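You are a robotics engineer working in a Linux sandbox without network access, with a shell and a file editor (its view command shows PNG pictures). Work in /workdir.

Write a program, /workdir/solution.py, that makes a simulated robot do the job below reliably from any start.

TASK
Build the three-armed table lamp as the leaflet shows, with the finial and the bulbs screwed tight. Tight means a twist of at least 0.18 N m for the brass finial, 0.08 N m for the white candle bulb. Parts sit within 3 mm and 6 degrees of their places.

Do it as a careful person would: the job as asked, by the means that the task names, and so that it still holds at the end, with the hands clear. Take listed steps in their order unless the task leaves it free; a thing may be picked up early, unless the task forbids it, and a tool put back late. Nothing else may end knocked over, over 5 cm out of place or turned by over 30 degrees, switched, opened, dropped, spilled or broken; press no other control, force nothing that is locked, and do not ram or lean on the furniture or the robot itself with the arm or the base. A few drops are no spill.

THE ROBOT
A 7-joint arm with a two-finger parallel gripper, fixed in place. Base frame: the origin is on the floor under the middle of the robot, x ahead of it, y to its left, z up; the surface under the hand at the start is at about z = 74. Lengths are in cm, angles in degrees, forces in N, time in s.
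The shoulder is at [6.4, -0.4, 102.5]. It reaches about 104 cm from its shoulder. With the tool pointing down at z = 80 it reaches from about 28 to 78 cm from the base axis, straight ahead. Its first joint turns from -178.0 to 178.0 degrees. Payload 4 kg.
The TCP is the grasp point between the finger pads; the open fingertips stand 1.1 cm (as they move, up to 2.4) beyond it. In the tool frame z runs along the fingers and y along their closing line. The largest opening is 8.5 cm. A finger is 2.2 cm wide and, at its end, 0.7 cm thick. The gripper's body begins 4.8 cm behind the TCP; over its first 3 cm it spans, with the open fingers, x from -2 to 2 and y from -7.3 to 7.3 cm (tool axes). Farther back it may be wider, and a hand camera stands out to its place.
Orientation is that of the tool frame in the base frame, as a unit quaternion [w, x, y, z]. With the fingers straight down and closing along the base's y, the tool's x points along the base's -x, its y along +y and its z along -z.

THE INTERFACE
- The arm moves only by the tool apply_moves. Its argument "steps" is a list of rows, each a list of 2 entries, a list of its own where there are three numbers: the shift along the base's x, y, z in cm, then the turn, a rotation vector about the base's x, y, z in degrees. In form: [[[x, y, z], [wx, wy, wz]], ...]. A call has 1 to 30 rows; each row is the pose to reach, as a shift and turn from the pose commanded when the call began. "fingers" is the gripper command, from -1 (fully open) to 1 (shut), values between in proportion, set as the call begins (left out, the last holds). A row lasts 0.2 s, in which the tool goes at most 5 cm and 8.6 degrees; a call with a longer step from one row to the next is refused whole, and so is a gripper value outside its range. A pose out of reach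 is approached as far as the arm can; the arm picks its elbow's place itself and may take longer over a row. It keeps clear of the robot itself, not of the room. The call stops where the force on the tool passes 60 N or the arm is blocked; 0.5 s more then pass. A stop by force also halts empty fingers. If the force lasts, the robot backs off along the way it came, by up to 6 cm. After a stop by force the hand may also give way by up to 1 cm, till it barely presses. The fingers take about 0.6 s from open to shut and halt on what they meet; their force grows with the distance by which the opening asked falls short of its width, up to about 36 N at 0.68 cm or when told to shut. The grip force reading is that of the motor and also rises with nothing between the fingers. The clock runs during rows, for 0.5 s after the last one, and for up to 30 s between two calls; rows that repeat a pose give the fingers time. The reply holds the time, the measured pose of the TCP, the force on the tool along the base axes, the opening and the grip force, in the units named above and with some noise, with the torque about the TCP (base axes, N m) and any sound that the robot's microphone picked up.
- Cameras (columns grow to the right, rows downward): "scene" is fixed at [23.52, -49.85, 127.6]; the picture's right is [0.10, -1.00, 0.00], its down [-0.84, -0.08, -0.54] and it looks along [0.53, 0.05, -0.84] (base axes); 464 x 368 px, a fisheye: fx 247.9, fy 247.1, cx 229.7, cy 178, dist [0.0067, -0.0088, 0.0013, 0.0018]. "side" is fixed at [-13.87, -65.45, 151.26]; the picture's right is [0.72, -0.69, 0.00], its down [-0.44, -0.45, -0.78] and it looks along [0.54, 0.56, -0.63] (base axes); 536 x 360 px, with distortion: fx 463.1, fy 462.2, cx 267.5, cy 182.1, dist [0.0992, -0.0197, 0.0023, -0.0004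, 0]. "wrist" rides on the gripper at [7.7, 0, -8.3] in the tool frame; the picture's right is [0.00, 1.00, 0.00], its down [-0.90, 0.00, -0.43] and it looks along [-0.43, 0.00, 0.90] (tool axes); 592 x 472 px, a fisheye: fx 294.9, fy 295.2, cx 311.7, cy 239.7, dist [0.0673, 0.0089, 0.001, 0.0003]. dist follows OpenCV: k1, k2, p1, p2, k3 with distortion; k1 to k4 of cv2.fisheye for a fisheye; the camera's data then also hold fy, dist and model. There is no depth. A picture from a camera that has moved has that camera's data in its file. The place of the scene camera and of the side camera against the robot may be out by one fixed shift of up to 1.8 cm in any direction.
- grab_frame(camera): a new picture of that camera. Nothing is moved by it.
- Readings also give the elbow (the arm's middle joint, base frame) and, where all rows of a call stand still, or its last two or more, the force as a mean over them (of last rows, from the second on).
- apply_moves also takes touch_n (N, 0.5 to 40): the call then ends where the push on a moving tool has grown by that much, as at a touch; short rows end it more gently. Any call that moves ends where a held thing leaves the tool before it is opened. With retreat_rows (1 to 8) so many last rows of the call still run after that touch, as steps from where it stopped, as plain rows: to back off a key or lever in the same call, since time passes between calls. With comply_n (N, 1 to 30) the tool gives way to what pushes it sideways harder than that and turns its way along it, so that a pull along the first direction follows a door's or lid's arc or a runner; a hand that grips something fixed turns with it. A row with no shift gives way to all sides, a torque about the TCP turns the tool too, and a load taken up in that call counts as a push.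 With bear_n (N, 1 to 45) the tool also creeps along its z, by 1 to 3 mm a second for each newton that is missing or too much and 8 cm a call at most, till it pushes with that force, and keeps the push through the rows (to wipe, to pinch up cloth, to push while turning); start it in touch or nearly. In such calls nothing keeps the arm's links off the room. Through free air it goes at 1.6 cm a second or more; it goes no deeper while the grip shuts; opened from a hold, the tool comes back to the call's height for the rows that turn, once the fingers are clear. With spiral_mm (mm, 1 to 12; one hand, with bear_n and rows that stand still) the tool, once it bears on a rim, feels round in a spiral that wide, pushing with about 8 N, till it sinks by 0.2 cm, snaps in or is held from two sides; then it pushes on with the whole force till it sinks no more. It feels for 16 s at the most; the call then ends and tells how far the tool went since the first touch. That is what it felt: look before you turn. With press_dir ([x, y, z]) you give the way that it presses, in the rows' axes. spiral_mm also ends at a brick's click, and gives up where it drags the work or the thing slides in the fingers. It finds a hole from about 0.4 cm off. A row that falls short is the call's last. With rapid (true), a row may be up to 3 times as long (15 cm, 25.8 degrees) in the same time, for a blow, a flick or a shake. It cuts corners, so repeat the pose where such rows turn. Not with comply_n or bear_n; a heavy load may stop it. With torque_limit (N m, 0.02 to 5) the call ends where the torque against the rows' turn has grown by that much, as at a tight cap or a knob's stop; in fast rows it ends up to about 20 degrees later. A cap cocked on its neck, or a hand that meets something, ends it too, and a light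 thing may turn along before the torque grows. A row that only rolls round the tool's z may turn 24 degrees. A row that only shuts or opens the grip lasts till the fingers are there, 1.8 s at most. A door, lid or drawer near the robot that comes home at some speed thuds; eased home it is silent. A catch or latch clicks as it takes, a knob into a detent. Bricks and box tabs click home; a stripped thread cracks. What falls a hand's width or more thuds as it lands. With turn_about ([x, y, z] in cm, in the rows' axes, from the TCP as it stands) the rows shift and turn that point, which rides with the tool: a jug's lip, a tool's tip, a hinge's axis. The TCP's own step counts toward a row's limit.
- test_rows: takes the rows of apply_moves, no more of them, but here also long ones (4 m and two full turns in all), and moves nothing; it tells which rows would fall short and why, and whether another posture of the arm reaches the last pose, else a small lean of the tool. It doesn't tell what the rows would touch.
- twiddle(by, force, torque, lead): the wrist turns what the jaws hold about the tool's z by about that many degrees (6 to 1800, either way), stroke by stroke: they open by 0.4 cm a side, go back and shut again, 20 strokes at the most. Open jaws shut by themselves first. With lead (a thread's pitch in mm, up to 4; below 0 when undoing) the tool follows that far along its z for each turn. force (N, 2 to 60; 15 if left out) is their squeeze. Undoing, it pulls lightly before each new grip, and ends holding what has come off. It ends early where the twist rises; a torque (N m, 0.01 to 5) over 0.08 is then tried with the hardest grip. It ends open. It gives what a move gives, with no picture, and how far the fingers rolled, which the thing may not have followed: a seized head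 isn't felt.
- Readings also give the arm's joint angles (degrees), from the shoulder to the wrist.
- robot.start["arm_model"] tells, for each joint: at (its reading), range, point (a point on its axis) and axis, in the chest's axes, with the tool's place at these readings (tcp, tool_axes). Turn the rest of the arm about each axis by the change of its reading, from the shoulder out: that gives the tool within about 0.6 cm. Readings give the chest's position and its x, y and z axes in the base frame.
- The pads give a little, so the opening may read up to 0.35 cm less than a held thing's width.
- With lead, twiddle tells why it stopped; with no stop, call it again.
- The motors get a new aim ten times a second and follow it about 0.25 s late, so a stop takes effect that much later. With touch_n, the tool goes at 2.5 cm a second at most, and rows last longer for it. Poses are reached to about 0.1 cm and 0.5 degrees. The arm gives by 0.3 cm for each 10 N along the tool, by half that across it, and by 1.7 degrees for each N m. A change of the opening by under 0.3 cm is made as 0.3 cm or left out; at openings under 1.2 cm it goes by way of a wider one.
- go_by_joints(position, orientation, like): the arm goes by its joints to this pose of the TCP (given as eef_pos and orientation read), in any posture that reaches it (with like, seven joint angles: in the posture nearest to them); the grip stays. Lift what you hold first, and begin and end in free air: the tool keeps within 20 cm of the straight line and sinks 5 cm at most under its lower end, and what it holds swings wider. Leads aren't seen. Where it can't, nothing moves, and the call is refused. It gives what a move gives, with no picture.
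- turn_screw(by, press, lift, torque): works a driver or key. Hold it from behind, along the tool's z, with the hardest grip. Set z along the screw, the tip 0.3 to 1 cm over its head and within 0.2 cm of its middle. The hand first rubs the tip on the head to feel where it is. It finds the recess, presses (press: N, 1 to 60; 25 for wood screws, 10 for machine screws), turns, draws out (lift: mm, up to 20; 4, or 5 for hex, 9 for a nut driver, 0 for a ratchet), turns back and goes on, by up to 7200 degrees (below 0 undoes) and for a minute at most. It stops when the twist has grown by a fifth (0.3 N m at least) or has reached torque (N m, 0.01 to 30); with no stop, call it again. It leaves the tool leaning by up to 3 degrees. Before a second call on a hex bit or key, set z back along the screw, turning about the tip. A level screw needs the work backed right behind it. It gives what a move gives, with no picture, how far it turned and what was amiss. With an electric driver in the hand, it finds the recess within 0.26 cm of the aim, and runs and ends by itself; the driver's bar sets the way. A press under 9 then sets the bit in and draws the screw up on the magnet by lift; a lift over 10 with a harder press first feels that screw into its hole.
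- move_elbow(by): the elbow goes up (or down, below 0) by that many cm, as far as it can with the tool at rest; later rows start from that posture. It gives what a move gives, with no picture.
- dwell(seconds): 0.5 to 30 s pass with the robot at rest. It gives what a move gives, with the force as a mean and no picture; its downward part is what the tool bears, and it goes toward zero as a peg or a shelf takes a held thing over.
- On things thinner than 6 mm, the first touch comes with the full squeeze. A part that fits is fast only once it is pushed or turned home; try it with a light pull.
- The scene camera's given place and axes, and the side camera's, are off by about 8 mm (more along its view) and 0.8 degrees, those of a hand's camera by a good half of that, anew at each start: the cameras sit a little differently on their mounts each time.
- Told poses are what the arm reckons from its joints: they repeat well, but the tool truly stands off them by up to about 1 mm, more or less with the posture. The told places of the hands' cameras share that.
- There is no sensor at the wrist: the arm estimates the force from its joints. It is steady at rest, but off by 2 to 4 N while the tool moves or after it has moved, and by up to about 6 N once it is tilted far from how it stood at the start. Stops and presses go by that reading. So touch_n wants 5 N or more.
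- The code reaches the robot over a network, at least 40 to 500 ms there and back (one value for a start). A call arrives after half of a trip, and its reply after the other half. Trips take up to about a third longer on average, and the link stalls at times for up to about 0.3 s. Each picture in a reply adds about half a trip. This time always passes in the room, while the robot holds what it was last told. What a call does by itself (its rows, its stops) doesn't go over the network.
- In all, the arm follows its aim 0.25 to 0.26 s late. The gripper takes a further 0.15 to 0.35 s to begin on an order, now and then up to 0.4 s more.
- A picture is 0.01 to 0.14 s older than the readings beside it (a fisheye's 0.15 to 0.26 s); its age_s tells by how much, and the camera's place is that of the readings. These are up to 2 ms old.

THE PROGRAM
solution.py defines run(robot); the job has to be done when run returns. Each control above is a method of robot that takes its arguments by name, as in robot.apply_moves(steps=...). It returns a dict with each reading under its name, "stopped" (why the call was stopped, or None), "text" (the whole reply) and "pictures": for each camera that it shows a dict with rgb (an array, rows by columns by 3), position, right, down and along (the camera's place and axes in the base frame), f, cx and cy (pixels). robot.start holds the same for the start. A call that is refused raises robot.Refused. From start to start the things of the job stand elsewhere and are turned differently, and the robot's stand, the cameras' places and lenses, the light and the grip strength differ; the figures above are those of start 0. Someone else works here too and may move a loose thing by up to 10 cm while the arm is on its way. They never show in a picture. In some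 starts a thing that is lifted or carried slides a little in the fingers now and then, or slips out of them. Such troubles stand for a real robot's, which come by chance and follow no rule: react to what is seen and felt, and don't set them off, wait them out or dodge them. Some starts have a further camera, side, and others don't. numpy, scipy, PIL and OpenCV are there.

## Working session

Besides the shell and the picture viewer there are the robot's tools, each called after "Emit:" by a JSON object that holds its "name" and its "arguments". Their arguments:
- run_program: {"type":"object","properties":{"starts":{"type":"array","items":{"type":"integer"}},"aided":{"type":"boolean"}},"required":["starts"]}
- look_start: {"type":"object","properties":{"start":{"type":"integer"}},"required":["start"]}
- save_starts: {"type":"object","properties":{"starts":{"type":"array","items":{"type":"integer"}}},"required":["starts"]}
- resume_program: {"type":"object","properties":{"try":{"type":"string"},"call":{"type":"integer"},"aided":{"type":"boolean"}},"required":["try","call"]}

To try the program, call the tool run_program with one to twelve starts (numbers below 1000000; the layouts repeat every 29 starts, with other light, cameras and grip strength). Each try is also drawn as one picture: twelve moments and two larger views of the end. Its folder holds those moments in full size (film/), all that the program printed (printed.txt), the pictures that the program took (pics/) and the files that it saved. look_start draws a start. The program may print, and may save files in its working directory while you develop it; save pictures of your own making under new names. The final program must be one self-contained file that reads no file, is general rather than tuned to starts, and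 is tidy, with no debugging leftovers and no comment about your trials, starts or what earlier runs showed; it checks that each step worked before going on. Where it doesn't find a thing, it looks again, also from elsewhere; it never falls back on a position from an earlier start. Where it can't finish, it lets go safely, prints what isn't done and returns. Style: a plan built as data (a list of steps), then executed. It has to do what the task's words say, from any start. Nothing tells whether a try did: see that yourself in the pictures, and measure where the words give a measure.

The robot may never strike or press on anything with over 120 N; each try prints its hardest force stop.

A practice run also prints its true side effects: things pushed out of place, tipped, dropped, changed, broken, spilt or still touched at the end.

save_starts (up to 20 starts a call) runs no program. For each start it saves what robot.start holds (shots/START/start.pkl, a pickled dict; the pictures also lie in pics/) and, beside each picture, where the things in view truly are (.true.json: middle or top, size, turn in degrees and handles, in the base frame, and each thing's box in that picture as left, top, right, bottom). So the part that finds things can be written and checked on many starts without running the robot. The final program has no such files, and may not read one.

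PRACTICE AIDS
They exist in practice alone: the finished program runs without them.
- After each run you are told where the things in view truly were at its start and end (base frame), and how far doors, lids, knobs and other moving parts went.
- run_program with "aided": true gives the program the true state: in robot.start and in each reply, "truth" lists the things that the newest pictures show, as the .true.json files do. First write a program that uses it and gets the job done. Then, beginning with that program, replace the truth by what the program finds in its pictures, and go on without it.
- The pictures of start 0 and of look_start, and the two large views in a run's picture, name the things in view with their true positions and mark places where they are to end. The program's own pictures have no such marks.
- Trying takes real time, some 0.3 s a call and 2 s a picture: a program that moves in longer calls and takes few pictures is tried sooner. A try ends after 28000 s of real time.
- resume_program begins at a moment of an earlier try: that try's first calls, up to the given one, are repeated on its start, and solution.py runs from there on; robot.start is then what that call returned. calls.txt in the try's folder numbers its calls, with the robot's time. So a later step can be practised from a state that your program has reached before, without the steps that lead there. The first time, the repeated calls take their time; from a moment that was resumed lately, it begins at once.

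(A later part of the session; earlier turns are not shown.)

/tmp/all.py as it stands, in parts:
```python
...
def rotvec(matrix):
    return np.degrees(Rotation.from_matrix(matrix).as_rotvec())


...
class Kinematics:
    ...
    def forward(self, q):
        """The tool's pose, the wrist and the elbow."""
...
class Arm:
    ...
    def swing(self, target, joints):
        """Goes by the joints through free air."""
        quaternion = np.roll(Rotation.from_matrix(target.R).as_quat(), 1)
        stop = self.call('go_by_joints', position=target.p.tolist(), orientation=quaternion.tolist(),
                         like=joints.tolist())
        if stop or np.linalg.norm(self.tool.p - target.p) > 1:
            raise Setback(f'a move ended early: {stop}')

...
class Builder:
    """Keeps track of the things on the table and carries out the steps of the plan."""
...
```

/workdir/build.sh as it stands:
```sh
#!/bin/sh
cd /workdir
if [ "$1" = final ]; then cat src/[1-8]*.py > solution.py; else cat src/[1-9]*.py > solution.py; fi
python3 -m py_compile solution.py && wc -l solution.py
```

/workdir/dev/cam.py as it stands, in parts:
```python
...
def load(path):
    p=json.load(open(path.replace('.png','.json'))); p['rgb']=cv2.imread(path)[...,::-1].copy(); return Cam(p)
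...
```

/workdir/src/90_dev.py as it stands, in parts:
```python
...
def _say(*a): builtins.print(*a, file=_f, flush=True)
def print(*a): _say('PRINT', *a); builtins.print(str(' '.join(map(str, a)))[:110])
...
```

View /workdir/runs/012_start6/film.png

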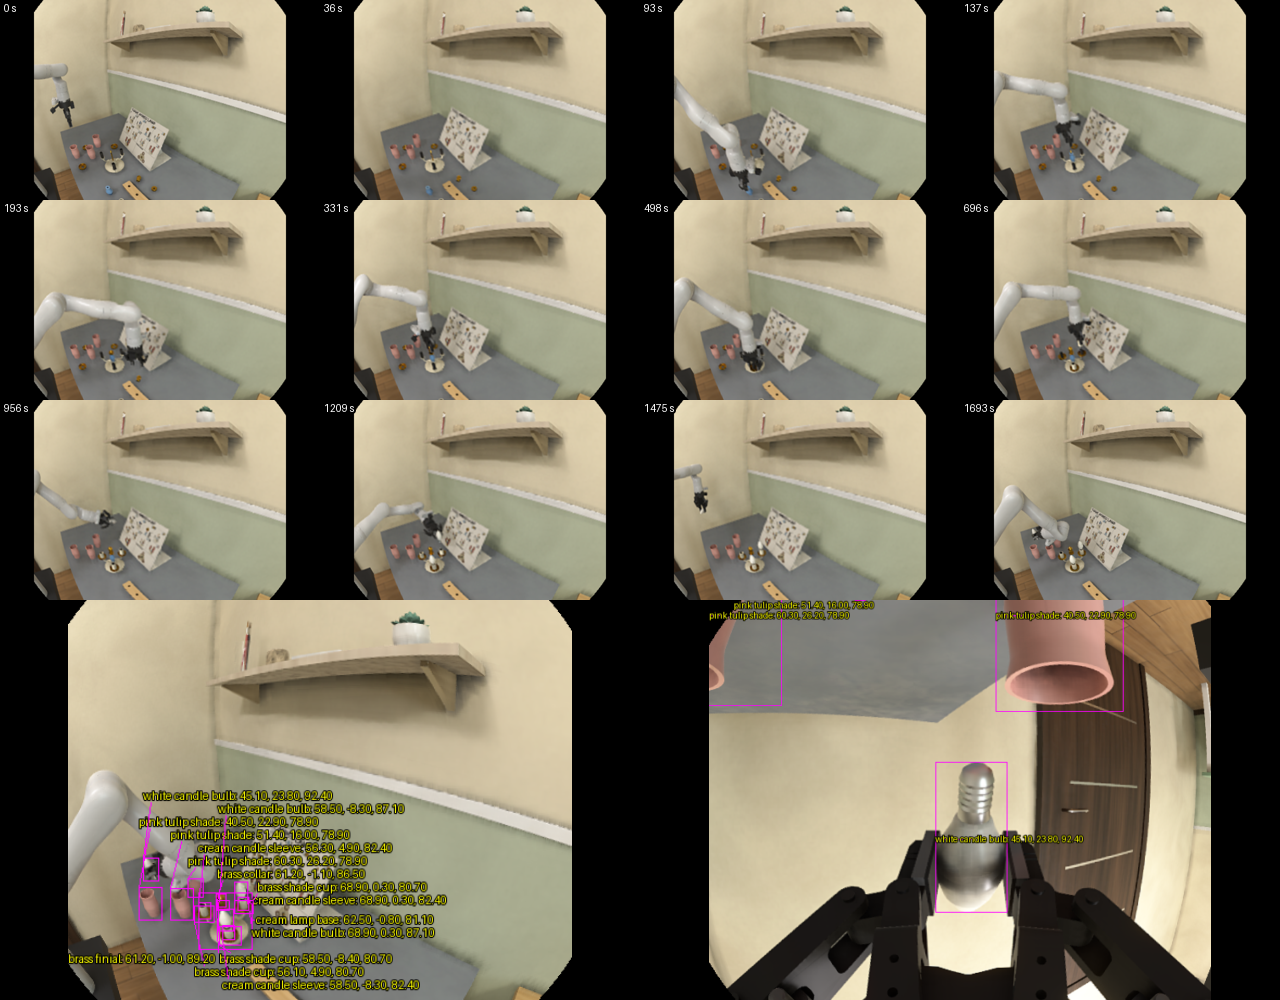

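```bash
cd /workdir && sed -n '/STEP fit bulb 1/,/STEP fit bulb 2/p' runs/012_start0/out.txt | cut -c1-200 | head -70
```

```text
STEP fit bulb 1 c489 910.4 768 79
  pick bulb [ 50.84 -52.44  75.78] [-0.98 -0.16 -0.12] cost 0.8 lean 0
   c490 apply 915.8 [48.77, -11.7, 91.8] [0.0, 0.0, 0.0, 0.0, 0.0, 0.0] F [-0.6, 0.2, -0.8] w 4.53 j [-15, 20, 0, 109, 0, 40, 0]  
   c491 go_by 918.3 [56.49, -32.28, 91.68]  F [-0.5, 0.0, 0.7] w 4.53 j [-33, 41, -1, 70, 1, 63, 29]  
   c492 go_by 921.0 [50.61, -52.55, 89.18]  F [-0.2, 0.5, 0.0] w 4.53 j [-50, 62, -1, 31, 1, 86, 59]  
   c493 go_by 921.9 [50.54, -52.56, 88.66]  F [-0.4, -0.3, 0.5] w 4.53 j [-50, 63, -1, 30, 1, 86, 59]  
   c495 view 102 pick
      refine bulb [ 0.08 -0.07 -0.  ] [  0.72 102.  ]
   c496 apply 926.4 [50.51, -52.47, 82.63] [0.01, -0.02, -5.97, -0.01, -0.01, -0.57] F [-1.3, 0.1, 1.9] w 4.53 j [-50, 65, -1, 37, 1, 78, 58]  
   c498 view 103 pick
      refine bulb [-0.01  0.01 -0.  ] [  0.77 135.  ]
   c499 apply 930.9 [50.55, -52.55, 76.66] [0.02, -0.06, -5.97, 0.01, -0.01, -0.11] F [-0.3, -0.3, 0.4] w 4.53 j [-50, 69, -1, 40, 1, 71, 58]  
   c500 apply 932.6 [50.54, -52.58, 76.77] [0.0, 0.0, 0.0, 0.0, 0.0, 0.0] F [-0.5, 0.5, 2.6] w 3.31 j [-50, 69, -1, 40, 1, 71, 58]  
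   c502 view 104 pick
   c503 apply 937.0 [50.59, -52.57, 88.72] [0.0, 0.0, 12.0, 0.0, 0.0, 0.0] F [-0.8, -0.4, -0.6] w 3.31 j [-50, 63, -1, 30, 1, 87, 58]  
      grasp [ 4.71 -0.04  0.41] [-56.79   0.05   7.59]
  deliver view 105
   c504 go_by 938.3 [50.89, -53.19, 92.24]  F [0.8, -0.9, -0.2] w 3.31 j [-50, 61, -1, 30, 1, 87, 58]  
   c505 go_by 941.0 [58.08, -28.96, 93.6]  F [-1.8, 1.1, 0.6] w 3.31 j [-6, 58, 12, 48, 30, 93, 52]  
   c506 go_by 943.9 [61.33, -3.64, 100.85]  F [-3.7, 0.9, 2.8] w 3.31 j [37, 67, 24, 66, 58, 99, 46]  
   c507 go_by 945.1 [60.84, -4.02, 95.09]  F [-3.4, 1.5, 3.8] w 3.31 j [38, 75, 25, 67, 57, 98, 46]  
   c509 view 105 deliver
      held bulb [ 4.55 -0.09  0.29] [-56.29   0.75  10.66] [  0.52 140.  ]
      refine base [0.03 0.13 0.01] [  0.52 352.  ]
   c510 apply 948.6 [60.88, -3.74, 89.84] [0.05, 0.33, -5.25, -3.35, -0.59, 0.0] F [-2.2, 1.6, 4.3] w 3.31 j [37, 83, 26, 61, 56, 100, 43]  
   c512 view 106 deliver
      held bulb [4.29 0.07 0.75] [-56.62  -0.6    8.74] [  0.53 137.  ]
      refine base [ 0.04 -0.01 -0.03] [  0.56 704.  ]
   c513 apply 951.1 [60.82, -3.48, 89.58] [-0.02, 0.24, -0.33, 1.92, 1.24, -0.0] F [-4.0, 1.0, 4.2] w 3.31 j [37, 82, 25, 62, 56, 100, 44]  
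   c515 view 107 deliver
      held bulb [4.27 0.07 0.81] [-56.67  -0.53   8.41] [  0.5 134. ]
      refine base [ 0.01  0.   -0.05] [  0.57 675.  ]
   c516 apply 953.6 [60.84, -3.57, 89.55] [0.02, -0.09, 0.03, 0.52, 0.11, -0.0] F [-2.9, 1.5, 4.3] w 3.31 j [37, 82, 24, 62, 56, 99, 44]  
   c518 view 108 deliver
      held bulb [4.27 0.08 0.81] [-56.66  -0.66   8.51] [  0.49 136.  ]
      refine base [ 0.   -0.01 -0.04] [  0.56 676.  ]
   c519 apply 956.3 [60.85, -3.44, 89.44] [-0.0, 0.08, -0.06, -0.07, 0.22, -0.0] F [-2.8, 0.9, 4.6] w 3.31 j [37, 82, 24, 62, 56, 100, 45]  
   c520 apply 958.7 [60.91, -3.54, 88.06] [-0.0, -0.0, -2.18, 0.0, 0.0, 0.0] F [-2.5, 0.5, 5.2] w 3.31 j [37, 84, 24, 60, 56, 100, 44] STOP stopped in row 9: the force on the tool changed by as much a
      lower bulb 0.51
   c521 apply 960.2 [60.91, -3.54, 88.05] [-0.0, -0.0, -0.81, 0.0, 0.0, 0.0] F [-2.5, 0.2, 4.7] w 3.31 j [37, 84, 24, 60, 56, 100, 44] STOP stopped in row 4: the force on the tool changed by as much a
      lower bulb 0.5
   c522 apply 961.2 [60.86, -3.48, 88.38] [0.0, 0.0, 0.3, 0.0, 0.0, 0.0] F [-0.8, 0.0, 3.0] w 3.31 j [37, 83, 24, 61, 56, 100, 44]  
   c523 apply 962.0 [60.96, -3.46, 88.34] [0.1, 0.04, 0.0, 0.0, 0.0, 0.0] F [-2.4, 1.2, 3.0] w 3.31 j [37, 84, 24, 60, 56, 100, 44]  
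   c524 apply 963.5 [60.94, -3.48, 88.07] [-0.0, -0.0, -1.09, 0.0, 0.0, 0.0] F [-2.7, 0.9, 4.4] w 3.31 j [37, 84, 24, 60, 55, 100, 44] STOP stopped in row 4: the force on the tool changed by as much a
      lower bulb 0.52
   c525 apply 965.0 [60.94, -3.47, 88.06] [-0.0, -0.0, -0.82, 0.0, 0.0, 0.0] F [-3.4, 1.4, 5.1] w 3.31 j [37, 84, 24, 60, 55, 100, 44] STOP stopped in row 4: the force on the tool changed by as much a
      lower bulb 0.5
   c526 apply 965.9 [60.92, -3.45, 88.37] [0.0, 0.0, 0.3, 0.0, 0.0, 0.0] F [-2.6, 1.5, 3.0] w 3.31 j [37, 83, 24, 60, 56, 100, 44]  
   c527 apply 966.7 [60.91, -3.4, 88.36] [-0.02, 0.11, 0.0, 0.0, 0.0, 0.0] F [-2.6, 0.1, 3.3] w 3.31 j [37, 84, 24, 60, 56, 100, 44]  
   c528 apply 968.2 [60.91, -3.35, 88.09] [-0.0, -0.0, -1.1, 0.0, 0.0, 0.0] F [-1.9, 0.2, 4.1] w 3.31 j [37, 84, 24, 60, 55, 100, 44] STOP stopped in row 5: the force on the tool changed by as much as
      lower bulb 0.54
   c529 apply 969.7 [60.9, -3.38, 88.08] [-0.0, -0.0, -0.84, 0.0, 0.0, 0.0] F [-1.9, 0.0, 4.8] w 3.31 j [37, 84, 24, 60, 55, 100, 44] STOP stopped in row 4: the force on the tool changed by as much as
      lower bulb 0.53
   c530 apply 970.5 [60.9, -3.34, 88.39] [0.0, 0.0, 0.3, 0.0, 0.0, 0.0] F [-2.2, 1.0, 3.1] w 3.31 j [37, 83, 24, 60, 55, 100, 44]  
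   c531 apply 971.4 [60.9, -3.36, 88.37] [-0.1, -0.0, 0.0, 0.0, 0.0, 0.0] F [-2.2, 1.1, 3.0] w 3.31 j [37, 83, 24, 60, 55, 100, 44]  
   c532 apply 972.8 [60.86, -3.34, 88.08] [-0.0, -0.0, -1.11, 0.0, 0.0, 0.0] F [-2.1, 1.7, 4.1] w 3.31 j [37, 84, 24, 60, 55, 100, 44] STOP stopped in row 4: the force on the tool changed by as much a
      lower bulb 0.52
   c533 apply 974.3 [60.87, -3.35, 88.08] [-0.0, -0.0, -0.82, 0.0, 0.0, 0.0] F [-1.9, 1.2, 4.1] w 3.31 j [37, 84, 24, 60, 55, 100, 44] STOP stopped in row 4: the force on the tool changed by as much a
      lower bulb 0.53
   c534 apply 975.1 [60.85, -3.36, 88.31] [0.0, 0.0, 0.3, 0.0, 0.0, 0.0] F [-2.5, 1.3, 2.9] w 3.31 j [37, 83, 24, 61, 55, 100, 44]  
   c535 apply 976.0 [60.81, -3.38, 88.33] [-0.11, -0.08, 0.0, 0.0, 0.0, 0.0] F [0.0, 0.7, 2.7] w 3.31 j [37, 83, 24, 61, 55, 100, 44]  
   c536 apply 977.5 [60.81, -3.36, 88.11] [-0.0, -0.0, -1.07, 0.0, 0.0, 0.0] F [-1.2, 0.8, 4.4] w 3.29 j [37, 84, 24, 60, 55, 100, 44] STOP stopped in row 4: the force on the tool changed by as much a
      lower bulb 0.56
   c537 apply 979.0 [60.82, -3.37, 88.1] [-0.0, -0.0, -0.86, 0.0, 0.0, 0.0] F [-2.1, 1.3, 4.8] w 3.29 j [37, 84, 24, 60, 55, 100, 44] STOP stopped in row 4: the force on the tool changed by as much as
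      lower bulb 0.54
   c538 apply 979.8 [60.77, -3.38, 88.36] [0.0, 0.0, 0.3, 0.0, 0.0, 0.0] F [-0.4, 1.8, 2.4] w 3.29 j [37, 84, 24, 60, 55, 100, 44]  
   c539 apply 980.6 [60.82, -3.46, 88.35] [0.02, -0.16, 0.0, 0.0, 0.0, 0.0] F [-2.2, 4.6, 3.8] w 3.29 j [37, 83, 24, 60, 55, 100, 44]  
   c540 apply 982.2 [60.81, -3.49, 88.1] [-0.0, -0.0, -1.09, 0.0, 0.0, 0.0] F [-2.6, 2.6, 4.2] w 3.29 j [37, 84, 24, 60, 55, 100, 44] STOP stopped in row 5: the force on the tool changed by as much as
      lower bulb 0.54
   c541 apply 983.6 [60.81, -3.5, 88.09] [-0.0, -0.0, -0.84, 0.0, 0.0, 0.0] F [-2.3, 2.3, 4.2] w 3.29 j [37, 84, 24, 60, 55, 100, 44] STOP stopped in row 4: the force on the tool changed by as much as
```

```bash
cd /workdir && cat dev/fitshape.py; python3 - <<'E'
import json,glob,collections
S=collections.defaultdict(collections.Counter)
for f in glob.glob('shots/*/pics/*.true.json'):
    d=json.load(open(f))
    for t in (d if isinstance(d,list) else d.get('things',d)):
        S[t['name']][tuple(t['size'])]+=1
for k,v in S.items(): print(k,dict(v))
print(t)
E
```

```text
import sys; sys.path.insert(0,'/workdir/dev')
from rect import *
exec(open('/workdir/src/10_geometry.py').read())
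def grads(c):
    if not hasattr(c,'g'):
        im=cv2.GaussianBlur(c.rgb.astype(np.float32),(0,0),.6)
        c.g=[cv2.Scharr(im,-1,1,0)/32,cv2.Scharr(im,-1,0,1)/32]
    return c.g
def measure(c,b,reach,step=.1):
    P,T,N=b.edges(c.pos,step); vis=~b.hides(c.pos,P+N*.02+unit(c.pos-P)*.05)
    P,T,N=P[vis],T[vis],N[vis]
    uv=c.project(P); t=unit(c.project(P+T*.01)-uv); n=t[:,::-1]*[1,-1]; n*=np.sign(((c.project(P+N*.01)-uv)*n).sum(1))[:,None]
    o=np.arange(-reach,reach+.01,.25); S=(uv[:,None]+o[:,None]*n[:,None]).astype(np.float32)
    gx,gy=[cv2.remap(g,S[...,0],S[...,1],cv2.INTER_CUBIC) for g in grads(c)]
    e=np.linalg.norm(gx*n[:,None,:1]+gy*n[:,None,1:],axis=2)
    pk=(e[:,1:-1]>=e[:,2:])&(e[:,1:-1]>=e[:,:-2])
    sc=pk*e[:,1:-1]*np.exp(-.5*(o[1:-1]/reach*1.5)**2); k=sc.argmax(1)+1; i=np.arange(len(k))
    d=o[k]+.25*.5*(e[i,k-1]-e[i,k+1])/(e[i,k-1]-2*e[i,k]+e[i,k+1]-1e-6); ok=(sc.max(1)>4)
    return (uv+d[:,None]*n)[ok],n[ok],uv
from scipy.spatial import cKDTree
def fit(make,x,views,sig,name,its=(4,3,2,1.5,1.5),step=.1):
    x=np.r_[x,np.zeros(2*len(views))]; x0=x.copy(); sig=np.r_[sig,[.7]*2*len(views)]; k=len(x)-2*len(views)
    for reach in its:
        b=make(x); M=[]
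        for j,v in enumerate(views):
            import copy; grads(C[v]); c=copy.copy(C[v]); c.cx+=x[k+2*j]; c.cy+=x[k+2*j+1]; M.append(measure(c,b,reach,step))
        def res(x):
            b=make(x); r=[(x-x0)/sig*.3]
            for j,(v,(m,n,_)) in enumerate(zip(views,M)):
                c=C[v]; P,T,N=b.edges(c.pos,step/2); uv=c.project(P); t=unit(c.project(P+T*.01)-uv); nn=t[:,::-1]*[1,-1]; nn*=np.sign(((c.project(P+N*.01)-uv)*nn).sum(1))[:,None]
                uv=uv+x[k+2*j:k+2*j+2]
                _,i=cKDTree(np.c_[uv,nn*4]).query(np.c_[m,n*4]); r.append(((m-uv[i])*nn[i]).sum(1))
            return np.concatenate(r)
        for _ in range(3):
            r=res(x); J=np.array([np.clip((res(x+d*1e-3)-r)/1e-3,-150,150) for d in np.eye(len(x))]).T
            w=1/(1+(r/(reach*.25))**2); w[:len(x)]=1
            x=x-np.linalg.solve(J.T@(J*w[:,None]),J.T@(r*w))
    print(name,np.round(x[:k],2).tolist(),'shift',np.round(x[k:],1).tolist(),'med',np.median(abs(r)).round(2))
    ims=[]
    for v,(m,n,uv) in zip(views,M):
        lo=np.maximum(uv.min(0)-6,0).astype(int); hi=(uv.max(0)+7).astype(int); s=max(1,int(300/(hi-lo).max()+.5))
        im=cv2.resize(C[v].rgb[lo[1]:hi[1],lo[0]:hi[0],::-1],None,fx=s,fy=s,interpolation=cv2.INTER_CUBIC)
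        for p in (uv-lo+.5)*s-.5: cv2.circle(im,tuple(np.round(p).astype(int)),0,(0,255,0),-1)
        ims.append(im)
    return x,row(ims)
class S0:
    def __init__(s,*so): s.solids=so; s.middle=np.zeros(3); s.radius=99
def stand(x,outl): return Body('',Pose([x[0],x[1],74]),S0(Lathe(outl,1)))
def lying(x,outl,h): 
    R=turn(EZ,x[3]*20)@turn(EY,x[4]*20); return Body('',Pose(x[:3]-R[:,2]*h,R),S0(Lathe(outl,1)))
if __name__=='__main__':
    ims=[]
    def go(*a,**k): x,im=fit(*a,**k); ims.append(im); return x
    go(lambda x:stand(x,[(x[2],0),(x[3],0),(x[3],x[4]),(x[2],x[4])]),[64.3,-44.2,1,1.32,3.9],[14,15,29,35],[.3]*5,'sleeve')
    go(lambda x:stand(x,[(x[2],0),(x[3],0),(x[3],x[4]),(x[2],x[4])]),[33.3,-19.7,1,1.32,3.9],[18,19,20,21,22,23],[.3]*5,'sleeve'); ims.pop()
    go(lambda x:stand(x,[(x[2],0),(x[3],0),(x[3],x[4]),(x[2],x[4])]),[34.1,-11,.42,1.55,1.2],[21,22,23],[.3]*5,'collar'); ims.pop()
    go(lambda x:stand(x,[(x[2],0),(x[3],0),(x[7],x[4]),(x[5],x[4]),(x[5],x[6]),(x[2],x[6])]),[52.9,30.8,1,2.85,1.4,2.55,.4,2.9],[24,25,26],[.3]*8,'cup')
    go(lambda x:stand(x,[(x[2],0),(x[3],0),*x[4:14].reshape(-1,2),(x[2],x[13])]),[68.7,-28,.42,1.2,1.05,.75,1.8,2.2,1.8,3.1,1,5.4,1.15,6.4],[12,13,14,15,29],[.2]*14,'baluster')
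    go(lambda x:stand(x,[(2.2,0),(x[3],0),*x[4:12].reshape(-1,2),(x[2],x[11]),(2.4,8)]),[72.3,29,2.65,2.4,2.4,1,2.9,4.4,2.65,8,2.9,9.8],[27,28],[.2]*12,'shade')
    go(lambda x:lying(x,[(0,0),(x[5],0),(x[5],x[6]),*x[7:15].reshape(-1,2),(0,x[14])],2.15),[33.7,-28.4,75.4,3,4.2,1.1,1.3,1.05,1.35,1.4,2.7,.8,3.6,.1,4.35],[18,19,20],[.2]*15,'finial')
    go(lambda x:lying(x,[(0,0),(x[5],0),(x[6],x[7]),(x[6],x[8]),*x[9:19].reshape(-1,2),(0,x[18])],5.2),[50.9,-52.5,75.6,-175/20,97/20,.35,.6,.3,2.3,1.55,4.2,1.7,5.2,1.5,6.7,.95,8.4,.2,9.6],[16,17,14,15,35],[.2]*19,'bulb')
    cv2.imwrite('/workdir/v/a.png',col([ims[2],row([ims[3],ims[4]]),ims[5]]))
cream lamp base {(16.3, 15.8, 14.2): 96}
blue china baluster {(3.7, 3.5, 6.4): 96}
brass collar {(3.2, 3.0, 1.2): 96}
brass shade cup {(5.8, 5.7, 1.4): 288}
cream candle sleeve {(2.7, 2.6, 3.9): 288}
pink tulip shade {(5.8, 5.8, 9.8): 288}
brass finial {(2.8, 2.8, 4.3): 96}
white candle bulb {(3.4, 3.4, 8.8): 288}
{'name': 'white candle bulb', 'centre': [45.4, -38.0, 75.6], 'size': [3.4, 3.4, 8.8], 'yaw': 114.0, 'tilt': 97, 'foot_top_z': [72.7, 78.5], 'box': [389, 258, 412, 271]}
```

```bash
cd /workdir && cat > src/95_exp.py <<'E'

def run(robot):
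    b = Builder(robot); K = b.planner.kinematics
    def go(q, tag=''):
        q = np.array(q, float); t, w, e = K.forward(q)
        try:
            b.arm.swing(t, q); r = 'ok'
        except Setback as s:
            r = str(s)[-40:]
            now = b.arm.tool
            o = robot.test_rows(steps=[[((t.p - now.p) * k / 6).tolist(), (rotvec(t.R @ now.R.T) * k / 6).tolist()] for k in range(1, 7)])
            r += ' || ' + o['text'][:420]
        _say('GO', tag, q, 'tool', t.p, 'wrist', w, 'elbow', e, r)
        return r == 'ok'
    go([0, 20, 0, 95, 0, 60, 60]); go([-44, 29, 2, 97, 20, 19, 2]); go([-47, 32, -2, 108, 45, -18, 6])
    A = [-46, 36, 0, 120, 69, -58, 11]
    for B in ([-45, 55, 0, 132, 92, -97, 16], [-45, 45, 0, 132, 92, -97, 16], [-45, 35, 0, 132, 92, -97, 16], [-45, 55, 0, 120, 92, -97, 16], [-45, 60, 0, 110, 92, -97, 16], [-45, 50, 0, 120, 92, -80, 16], [-45, 55, 0, 123, 75, -98, 4]):
        go(A, 'A')
        if not go(B, 'B'):
            for s in (.2, .4, .6, .8, 1):
                if not go(np.array(A) * (1 - s) + np.array(B) * s, s): break
E
./build.sh; rm src/95_exp.py
```

```text
1415 solution.py
```

Emit:
{"name": "run_program", "arguments": {"starts": [0]}}

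```text
start 0: the program ran to its end; ended at 66 s after 47 calls; force stops 0; side effects: none; picture: runs/013_start0/film.png
truly, at the start (base frame, cm): cream lamp base middle [54.3, -5.0, 81.1], turned -90.0 degrees; blue china baluster middle [68.7, -28.0, 77.2], turned -107.0 degrees; brass collar middle [34.1, -11.0, 74.6], turned -135.0 degrees; brass shade cup middle [35.2, 14.5, 74.7], turned 2.0 degrees; cream candle sleeve middle [64.3, -44.2, 75.9], turned -107.0 degrees; pink tulip shade middle [72.3, 29.0, 78.9], turned -150.0 degrees; brass shade cup middle [41.1, 28.7, 74.7], turned -171.0 degrees; cream candle sleeve middle [48.1, -19.2, 75.9], turned -178.0 degrees; pink tulip shade middle [31.7, 1.5, 78.9], turned -153.0 degrees; brass shade cup middle [52.9, 30.8, 74.7], turned 21.0 degrees; cream candle sleeve middle [33.3, -19.7, 75.9], turned 150.0 degrees; pink tulip shade middle [46.0, 12.4, 78.9], turned 32.0 degrees; brass finial middle [33.7, -28.4, 75.4], turned -122.0 degrees; white candle bulb middle [41.5, -37.0, 75.6], turned 26.0 degrees; white candle bulb middle [41.8, -6.8, 75.6], turned -140.0 degrees; white candle bulb middle [50.9, -52.5, 75.6], turned -94.0 degrees
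truly, at the end (base frame, cm): cream lamp base middle [54.3, -5.0, 81.1], turned -90.0 degrees; blue china baluster middle [68.7, -28.0, 77.2], turned -107.0 degrees; brass collar middle [34.1, -11.0, 74.6], turned -135.0 degrees; brass shade cup middle [35.2, 14.5, 74.7], turned 2.0 degrees; cream candle sleeve middle [64.3, -44.2, 75.9], turned -107.0 degrees; pink tulip shade middle [72.3, 29.0, 78.9], turned -150.0 degrees; brass shade cup middle [41.1, 28.7, 74.7], turned -171.0 degrees; cream candle sleeve middle [48.1, -19.2, 75.9], turned -178.0 degrees; pink tulip shade middle [31.7, 1.5, 78.9], turned -153.0 degrees; brass shade cup middle [52.9, 30.8, 74.7], turned 21.0 degrees; cream candle sleeve middle [33.3, -19.7, 75.9], turned 150.0 degrees; pink tulip shade middle [46.0, 12.4, 78.9], turned 32.0 degrees; brass finial middle [33.7, -28.4, 75.4], turned -122.0 degrees; white candle bulb middle [41.5, -37.0, 75.6], turned 26.0 degrees; white candle bulb middle [41.8, -6.8, 75.6], turned -140.0 degrees; white candle bulb middle [50.9, -52.5, 75.6], turned -94.0 degrees
```

```bash
cd /workdir && grep "^GO" runs/013_start0/out.txt | grep -v "^GO A" | cut -c1-420
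```

```text
GO  [ 0. 20.  0. 95.  0. 60. 60.] tool [51.59  0.   97.91] wrist [ 48.89   0.   128.75] elbow [ 20.4    0.   142.03] ok
GO  [-44.  29.   2.  97.  20.  19.   2.] tool [ 48.08 -48.29  96.03] wrist [ 38.21 -32.61 120.82] elbow [ 20.68 -14.17 139.29] ok
GO  [-47.  32.  -2. 108.  45. -18.   6.] tool [ 57.75 -42.51  96.03] wrist [ 35.75 -30.36 114.1 ] elbow [ 21.22 -16.31 138.18] ok
GO B [-45.  55.   0. 132.  92. -97.  16.] tool [48.96  0.47 99.3 ] wrist [ 27.67 -21.66  95.42] elbow [ 30.38 -24.37 126.63] ed: it found no way there; nothing moved || every row is in reach
GO 0.2 [-45.8  39.8   0.  122.4  73.6 -65.8  12. ] tool [ 58.9  -15.54  95.24] wrist [ 31.49 -26.2  104.89] elbow [ 24.79 -19.31 134.82] ok
GO 0.4 [-45.6  43.6   0.  124.8  78.2 -73.6  13. ] tool [ 56.89 -10.42  94.83] wrist [ 30.74 -25.25 102.17] elbow [ 26.31 -20.73 132.96] ok
GO 0.6 [-45.4  47.4   0.  127.2  82.8 -81.4  14. ] tool [54.44 -5.87 95.43] wrist [ 29.84 -24.16  99.67] elbow [ 27.76 -22.05 130.97] ok
GO 0.8 [-45.2  51.2   0.  129.6  87.4 -89.2  15. ] tool [51.73 -2.17 96.97] wrist [ 28.81 -22.96  97.42] elbow [ 29.12 -23.27 128.86] ok
GO 1 [-45.  55.   0. 132.  92. -97.  16.] tool [48.96  0.47 99.3 ] wrist [ 27.67 -21.66  95.42] elbow [ 30.38 -24.37 126.63] ok
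GO B [-45.  45.   0. 132.  92. -97.  16.] tool [ 49.02   0.4  104.56] wrist [ 28.21 -22.2  100.85] elbow [ 27.05 -21.04 132.24] ed: it found no way there; nothing moved || every row is in reach
GO 0.2 [-45.8  37.8   0.  122.4  73.6 -65.8  12. ] tool [ 59.05 -15.7   96.92] wrist [ 31.41 -26.12 106.16] elbow [ 23.99 -18.49 135.74] ok
GO 0.4 [-45.6  39.6   0.  124.8  78.2 -73.6  13. ] tool [ 57.19 -10.73  97.85] wrist [ 30.69 -25.2  104.63] elbow [ 24.78 -19.16 134.91] ok
GO 0.6 [-45.4  41.4   0.  127.2  82.8 -81.4  14. ] tool [54.81 -6.25 99.46] wrist [ 29.91 -24.24 103.24] elbow [ 25.55 -19.81 134.05] ok
GO 0.8 [-45.2  43.2   0.  129.6  87.4 -89.2  15. ] tool [ 52.04  -2.48 101.72] wrist [ 29.08 -23.24 101.97] elbow [ 26.31 -20.44 133.16] ok
GO 1 [-45.  45.   0. 132.  92. -97.  16.] tool [ 49.02   0.4  104.56] wrist [ 28.21 -22.2  100.85] elbow [ 27.05 -21.04 132.24] ok
GO B [-45.  35.   0. 132.  92. -97.  16.] tool [ 48.45   0.98 109.76] wrist [ 28.08 -22.07 106.33] elbow [ 23.08 -17.07 136.96] ok
GO B [-45.  55.   0. 120.  92. -97.  16.] tool [53.04 -3.61 98.97] wrist [ 32.32 -26.31  95.31] elbow [ 30.38 -24.37 126.63] ed: it found no way there; nothing moved || every row is in reach
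GO 0.2 [-45.8  39.8   0.  120.   73.6 -65.8  12. ] tool [ 60.04 -16.72  96.16] wrist [ 32.36 -27.09 105.31] elbow [ 24.79 -19.31 134.82] ok
GO 0.4 [-45.6  43.6   0.  120.   78.2 -73.6  13. ] tool [ 59.09 -12.66  96.13] wrist [ 32.52 -27.07 102.8 ] elbow [ 26.31 -20.73 132.96] ok
GO 0.6 [-45.4  47.4   0.  120.   82.8 -81.4  14. ] tool [57.53 -9.   96.61] wrist [ 32.57 -26.94 100.29] elbow [ 27.76 -22.05 130.97] ok
GO 0.8 [-45.2  51.2   0.  120.   87.4 -89.2  15. ] tool [55.47 -5.93 97.58] wrist [ 32.51 -26.68  97.79] elbow [ 29.12 -23.27 128.86] ok
GO 1 [-45.  55.   0. 120.  92. -97.  16.] tool [53.04 -3.61 98.97] wrist [ 32.32 -26.31  95.31] elbow [ 30.38 -24.37 126.63] ok
GO B [-45.  60.   0. 110.  92. -97.  16.] tool [56.14 -6.71 96.1 ] wrist [ 35.64 -29.63  92.57] elbow [ 31.78 -25.77 123.53] ed: it found no way there; nothing moved || every row is in reach
GO 0.2 [-45.8  40.8   0.  118.   73.6 -65.8  12. ] tool [ 60.9  -17.6   96.09] wrist [ 33.1  -27.86 105.03] elbow [ 25.18 -19.71 134.34] ok
GO 0.4 [-45.6  45.6   0.  116.   78.2 -73.6  13. ] tool [ 60.71 -14.32  95.73] wrist [ 33.99 -28.57 102.1 ] elbow [ 27.04 -21.48 131.93] ok
GO 0.6 [-45.4  50.4   0.  114.   82.8 -81.4  14. ] tool [ 59.8  -11.3   95.61] wrist [ 34.71 -29.11  99.03] elbow [ 28.78 -23.09 129.31] ok
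GO 0.8 [-45.2  55.2   0.  112.   87.4 -89.2  15. ] tool [58.23 -8.72 95.74] wrist [ 35.27 -29.46  95.85] elbow [ 30.36 -24.52 126.51] ok
GO 1 [-45.  60.   0. 110.  92. -97.  16.] tool [56.14 -6.71 96.1 ] wrist [ 35.64 -29.63  92.57] elbow [ 31.78 -25.77 123.53] ok
GO B [-45.  50.   0. 120.  92. -80.  16.] tool [54.12 -5.03 93.1 ] wrist [ 32.66 -26.65  98.58] elbow [ 28.8  -22.79 129.54] ok
GO B [-45.  55.   0. 123.  75. -98.   4.] tool [57.59 -9.72 99.79] wrist [ 31.16 -25.15  95.21] elbow [ 30.38 -24.37 126.63] ed: it found no way there; nothing moved || every row is in reach
GO 0.2 [-45.8  39.8   0.  120.6  70.2 -66.    9.6] tool [ 60.45 -17.82  96.56] wrist [ 32.14 -26.87 105.2 ] elbow [ 24.79 -19.31 134.82] ok
GO 0.4 [-45.6  43.6   0.  121.2  71.4 -74.    8.2] tool [ 60.2  -15.03  96.88] wrist [ 32.08 -26.62 102.62] elbow [ 26.31 -20.73 132.96] ok
GO 0.6 [-45.4  47.4   0.  121.8  72.6 -82.    6.8] tool [ 59.61 -12.7   97.58] wrist [ 31.89 -26.25 100.09] elbow [ 27.76 -22.05 130.97] ok
GO 0.8 [-45.2  51.2   0.  122.4  73.8 -90.    5.4] tool [ 58.72 -10.9   98.58] wrist [ 31.59 -25.76  97.61] elbow [ 29.12 -23.27 128.86] ok
GO 1 [-45.  55.   0. 123.  75. -98.   4.] tool [57.59 -9.72 99.79] wrist [ 31.16 -25.15  95.21] elbow [ 30.38 -24.37 126.63] ok
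```

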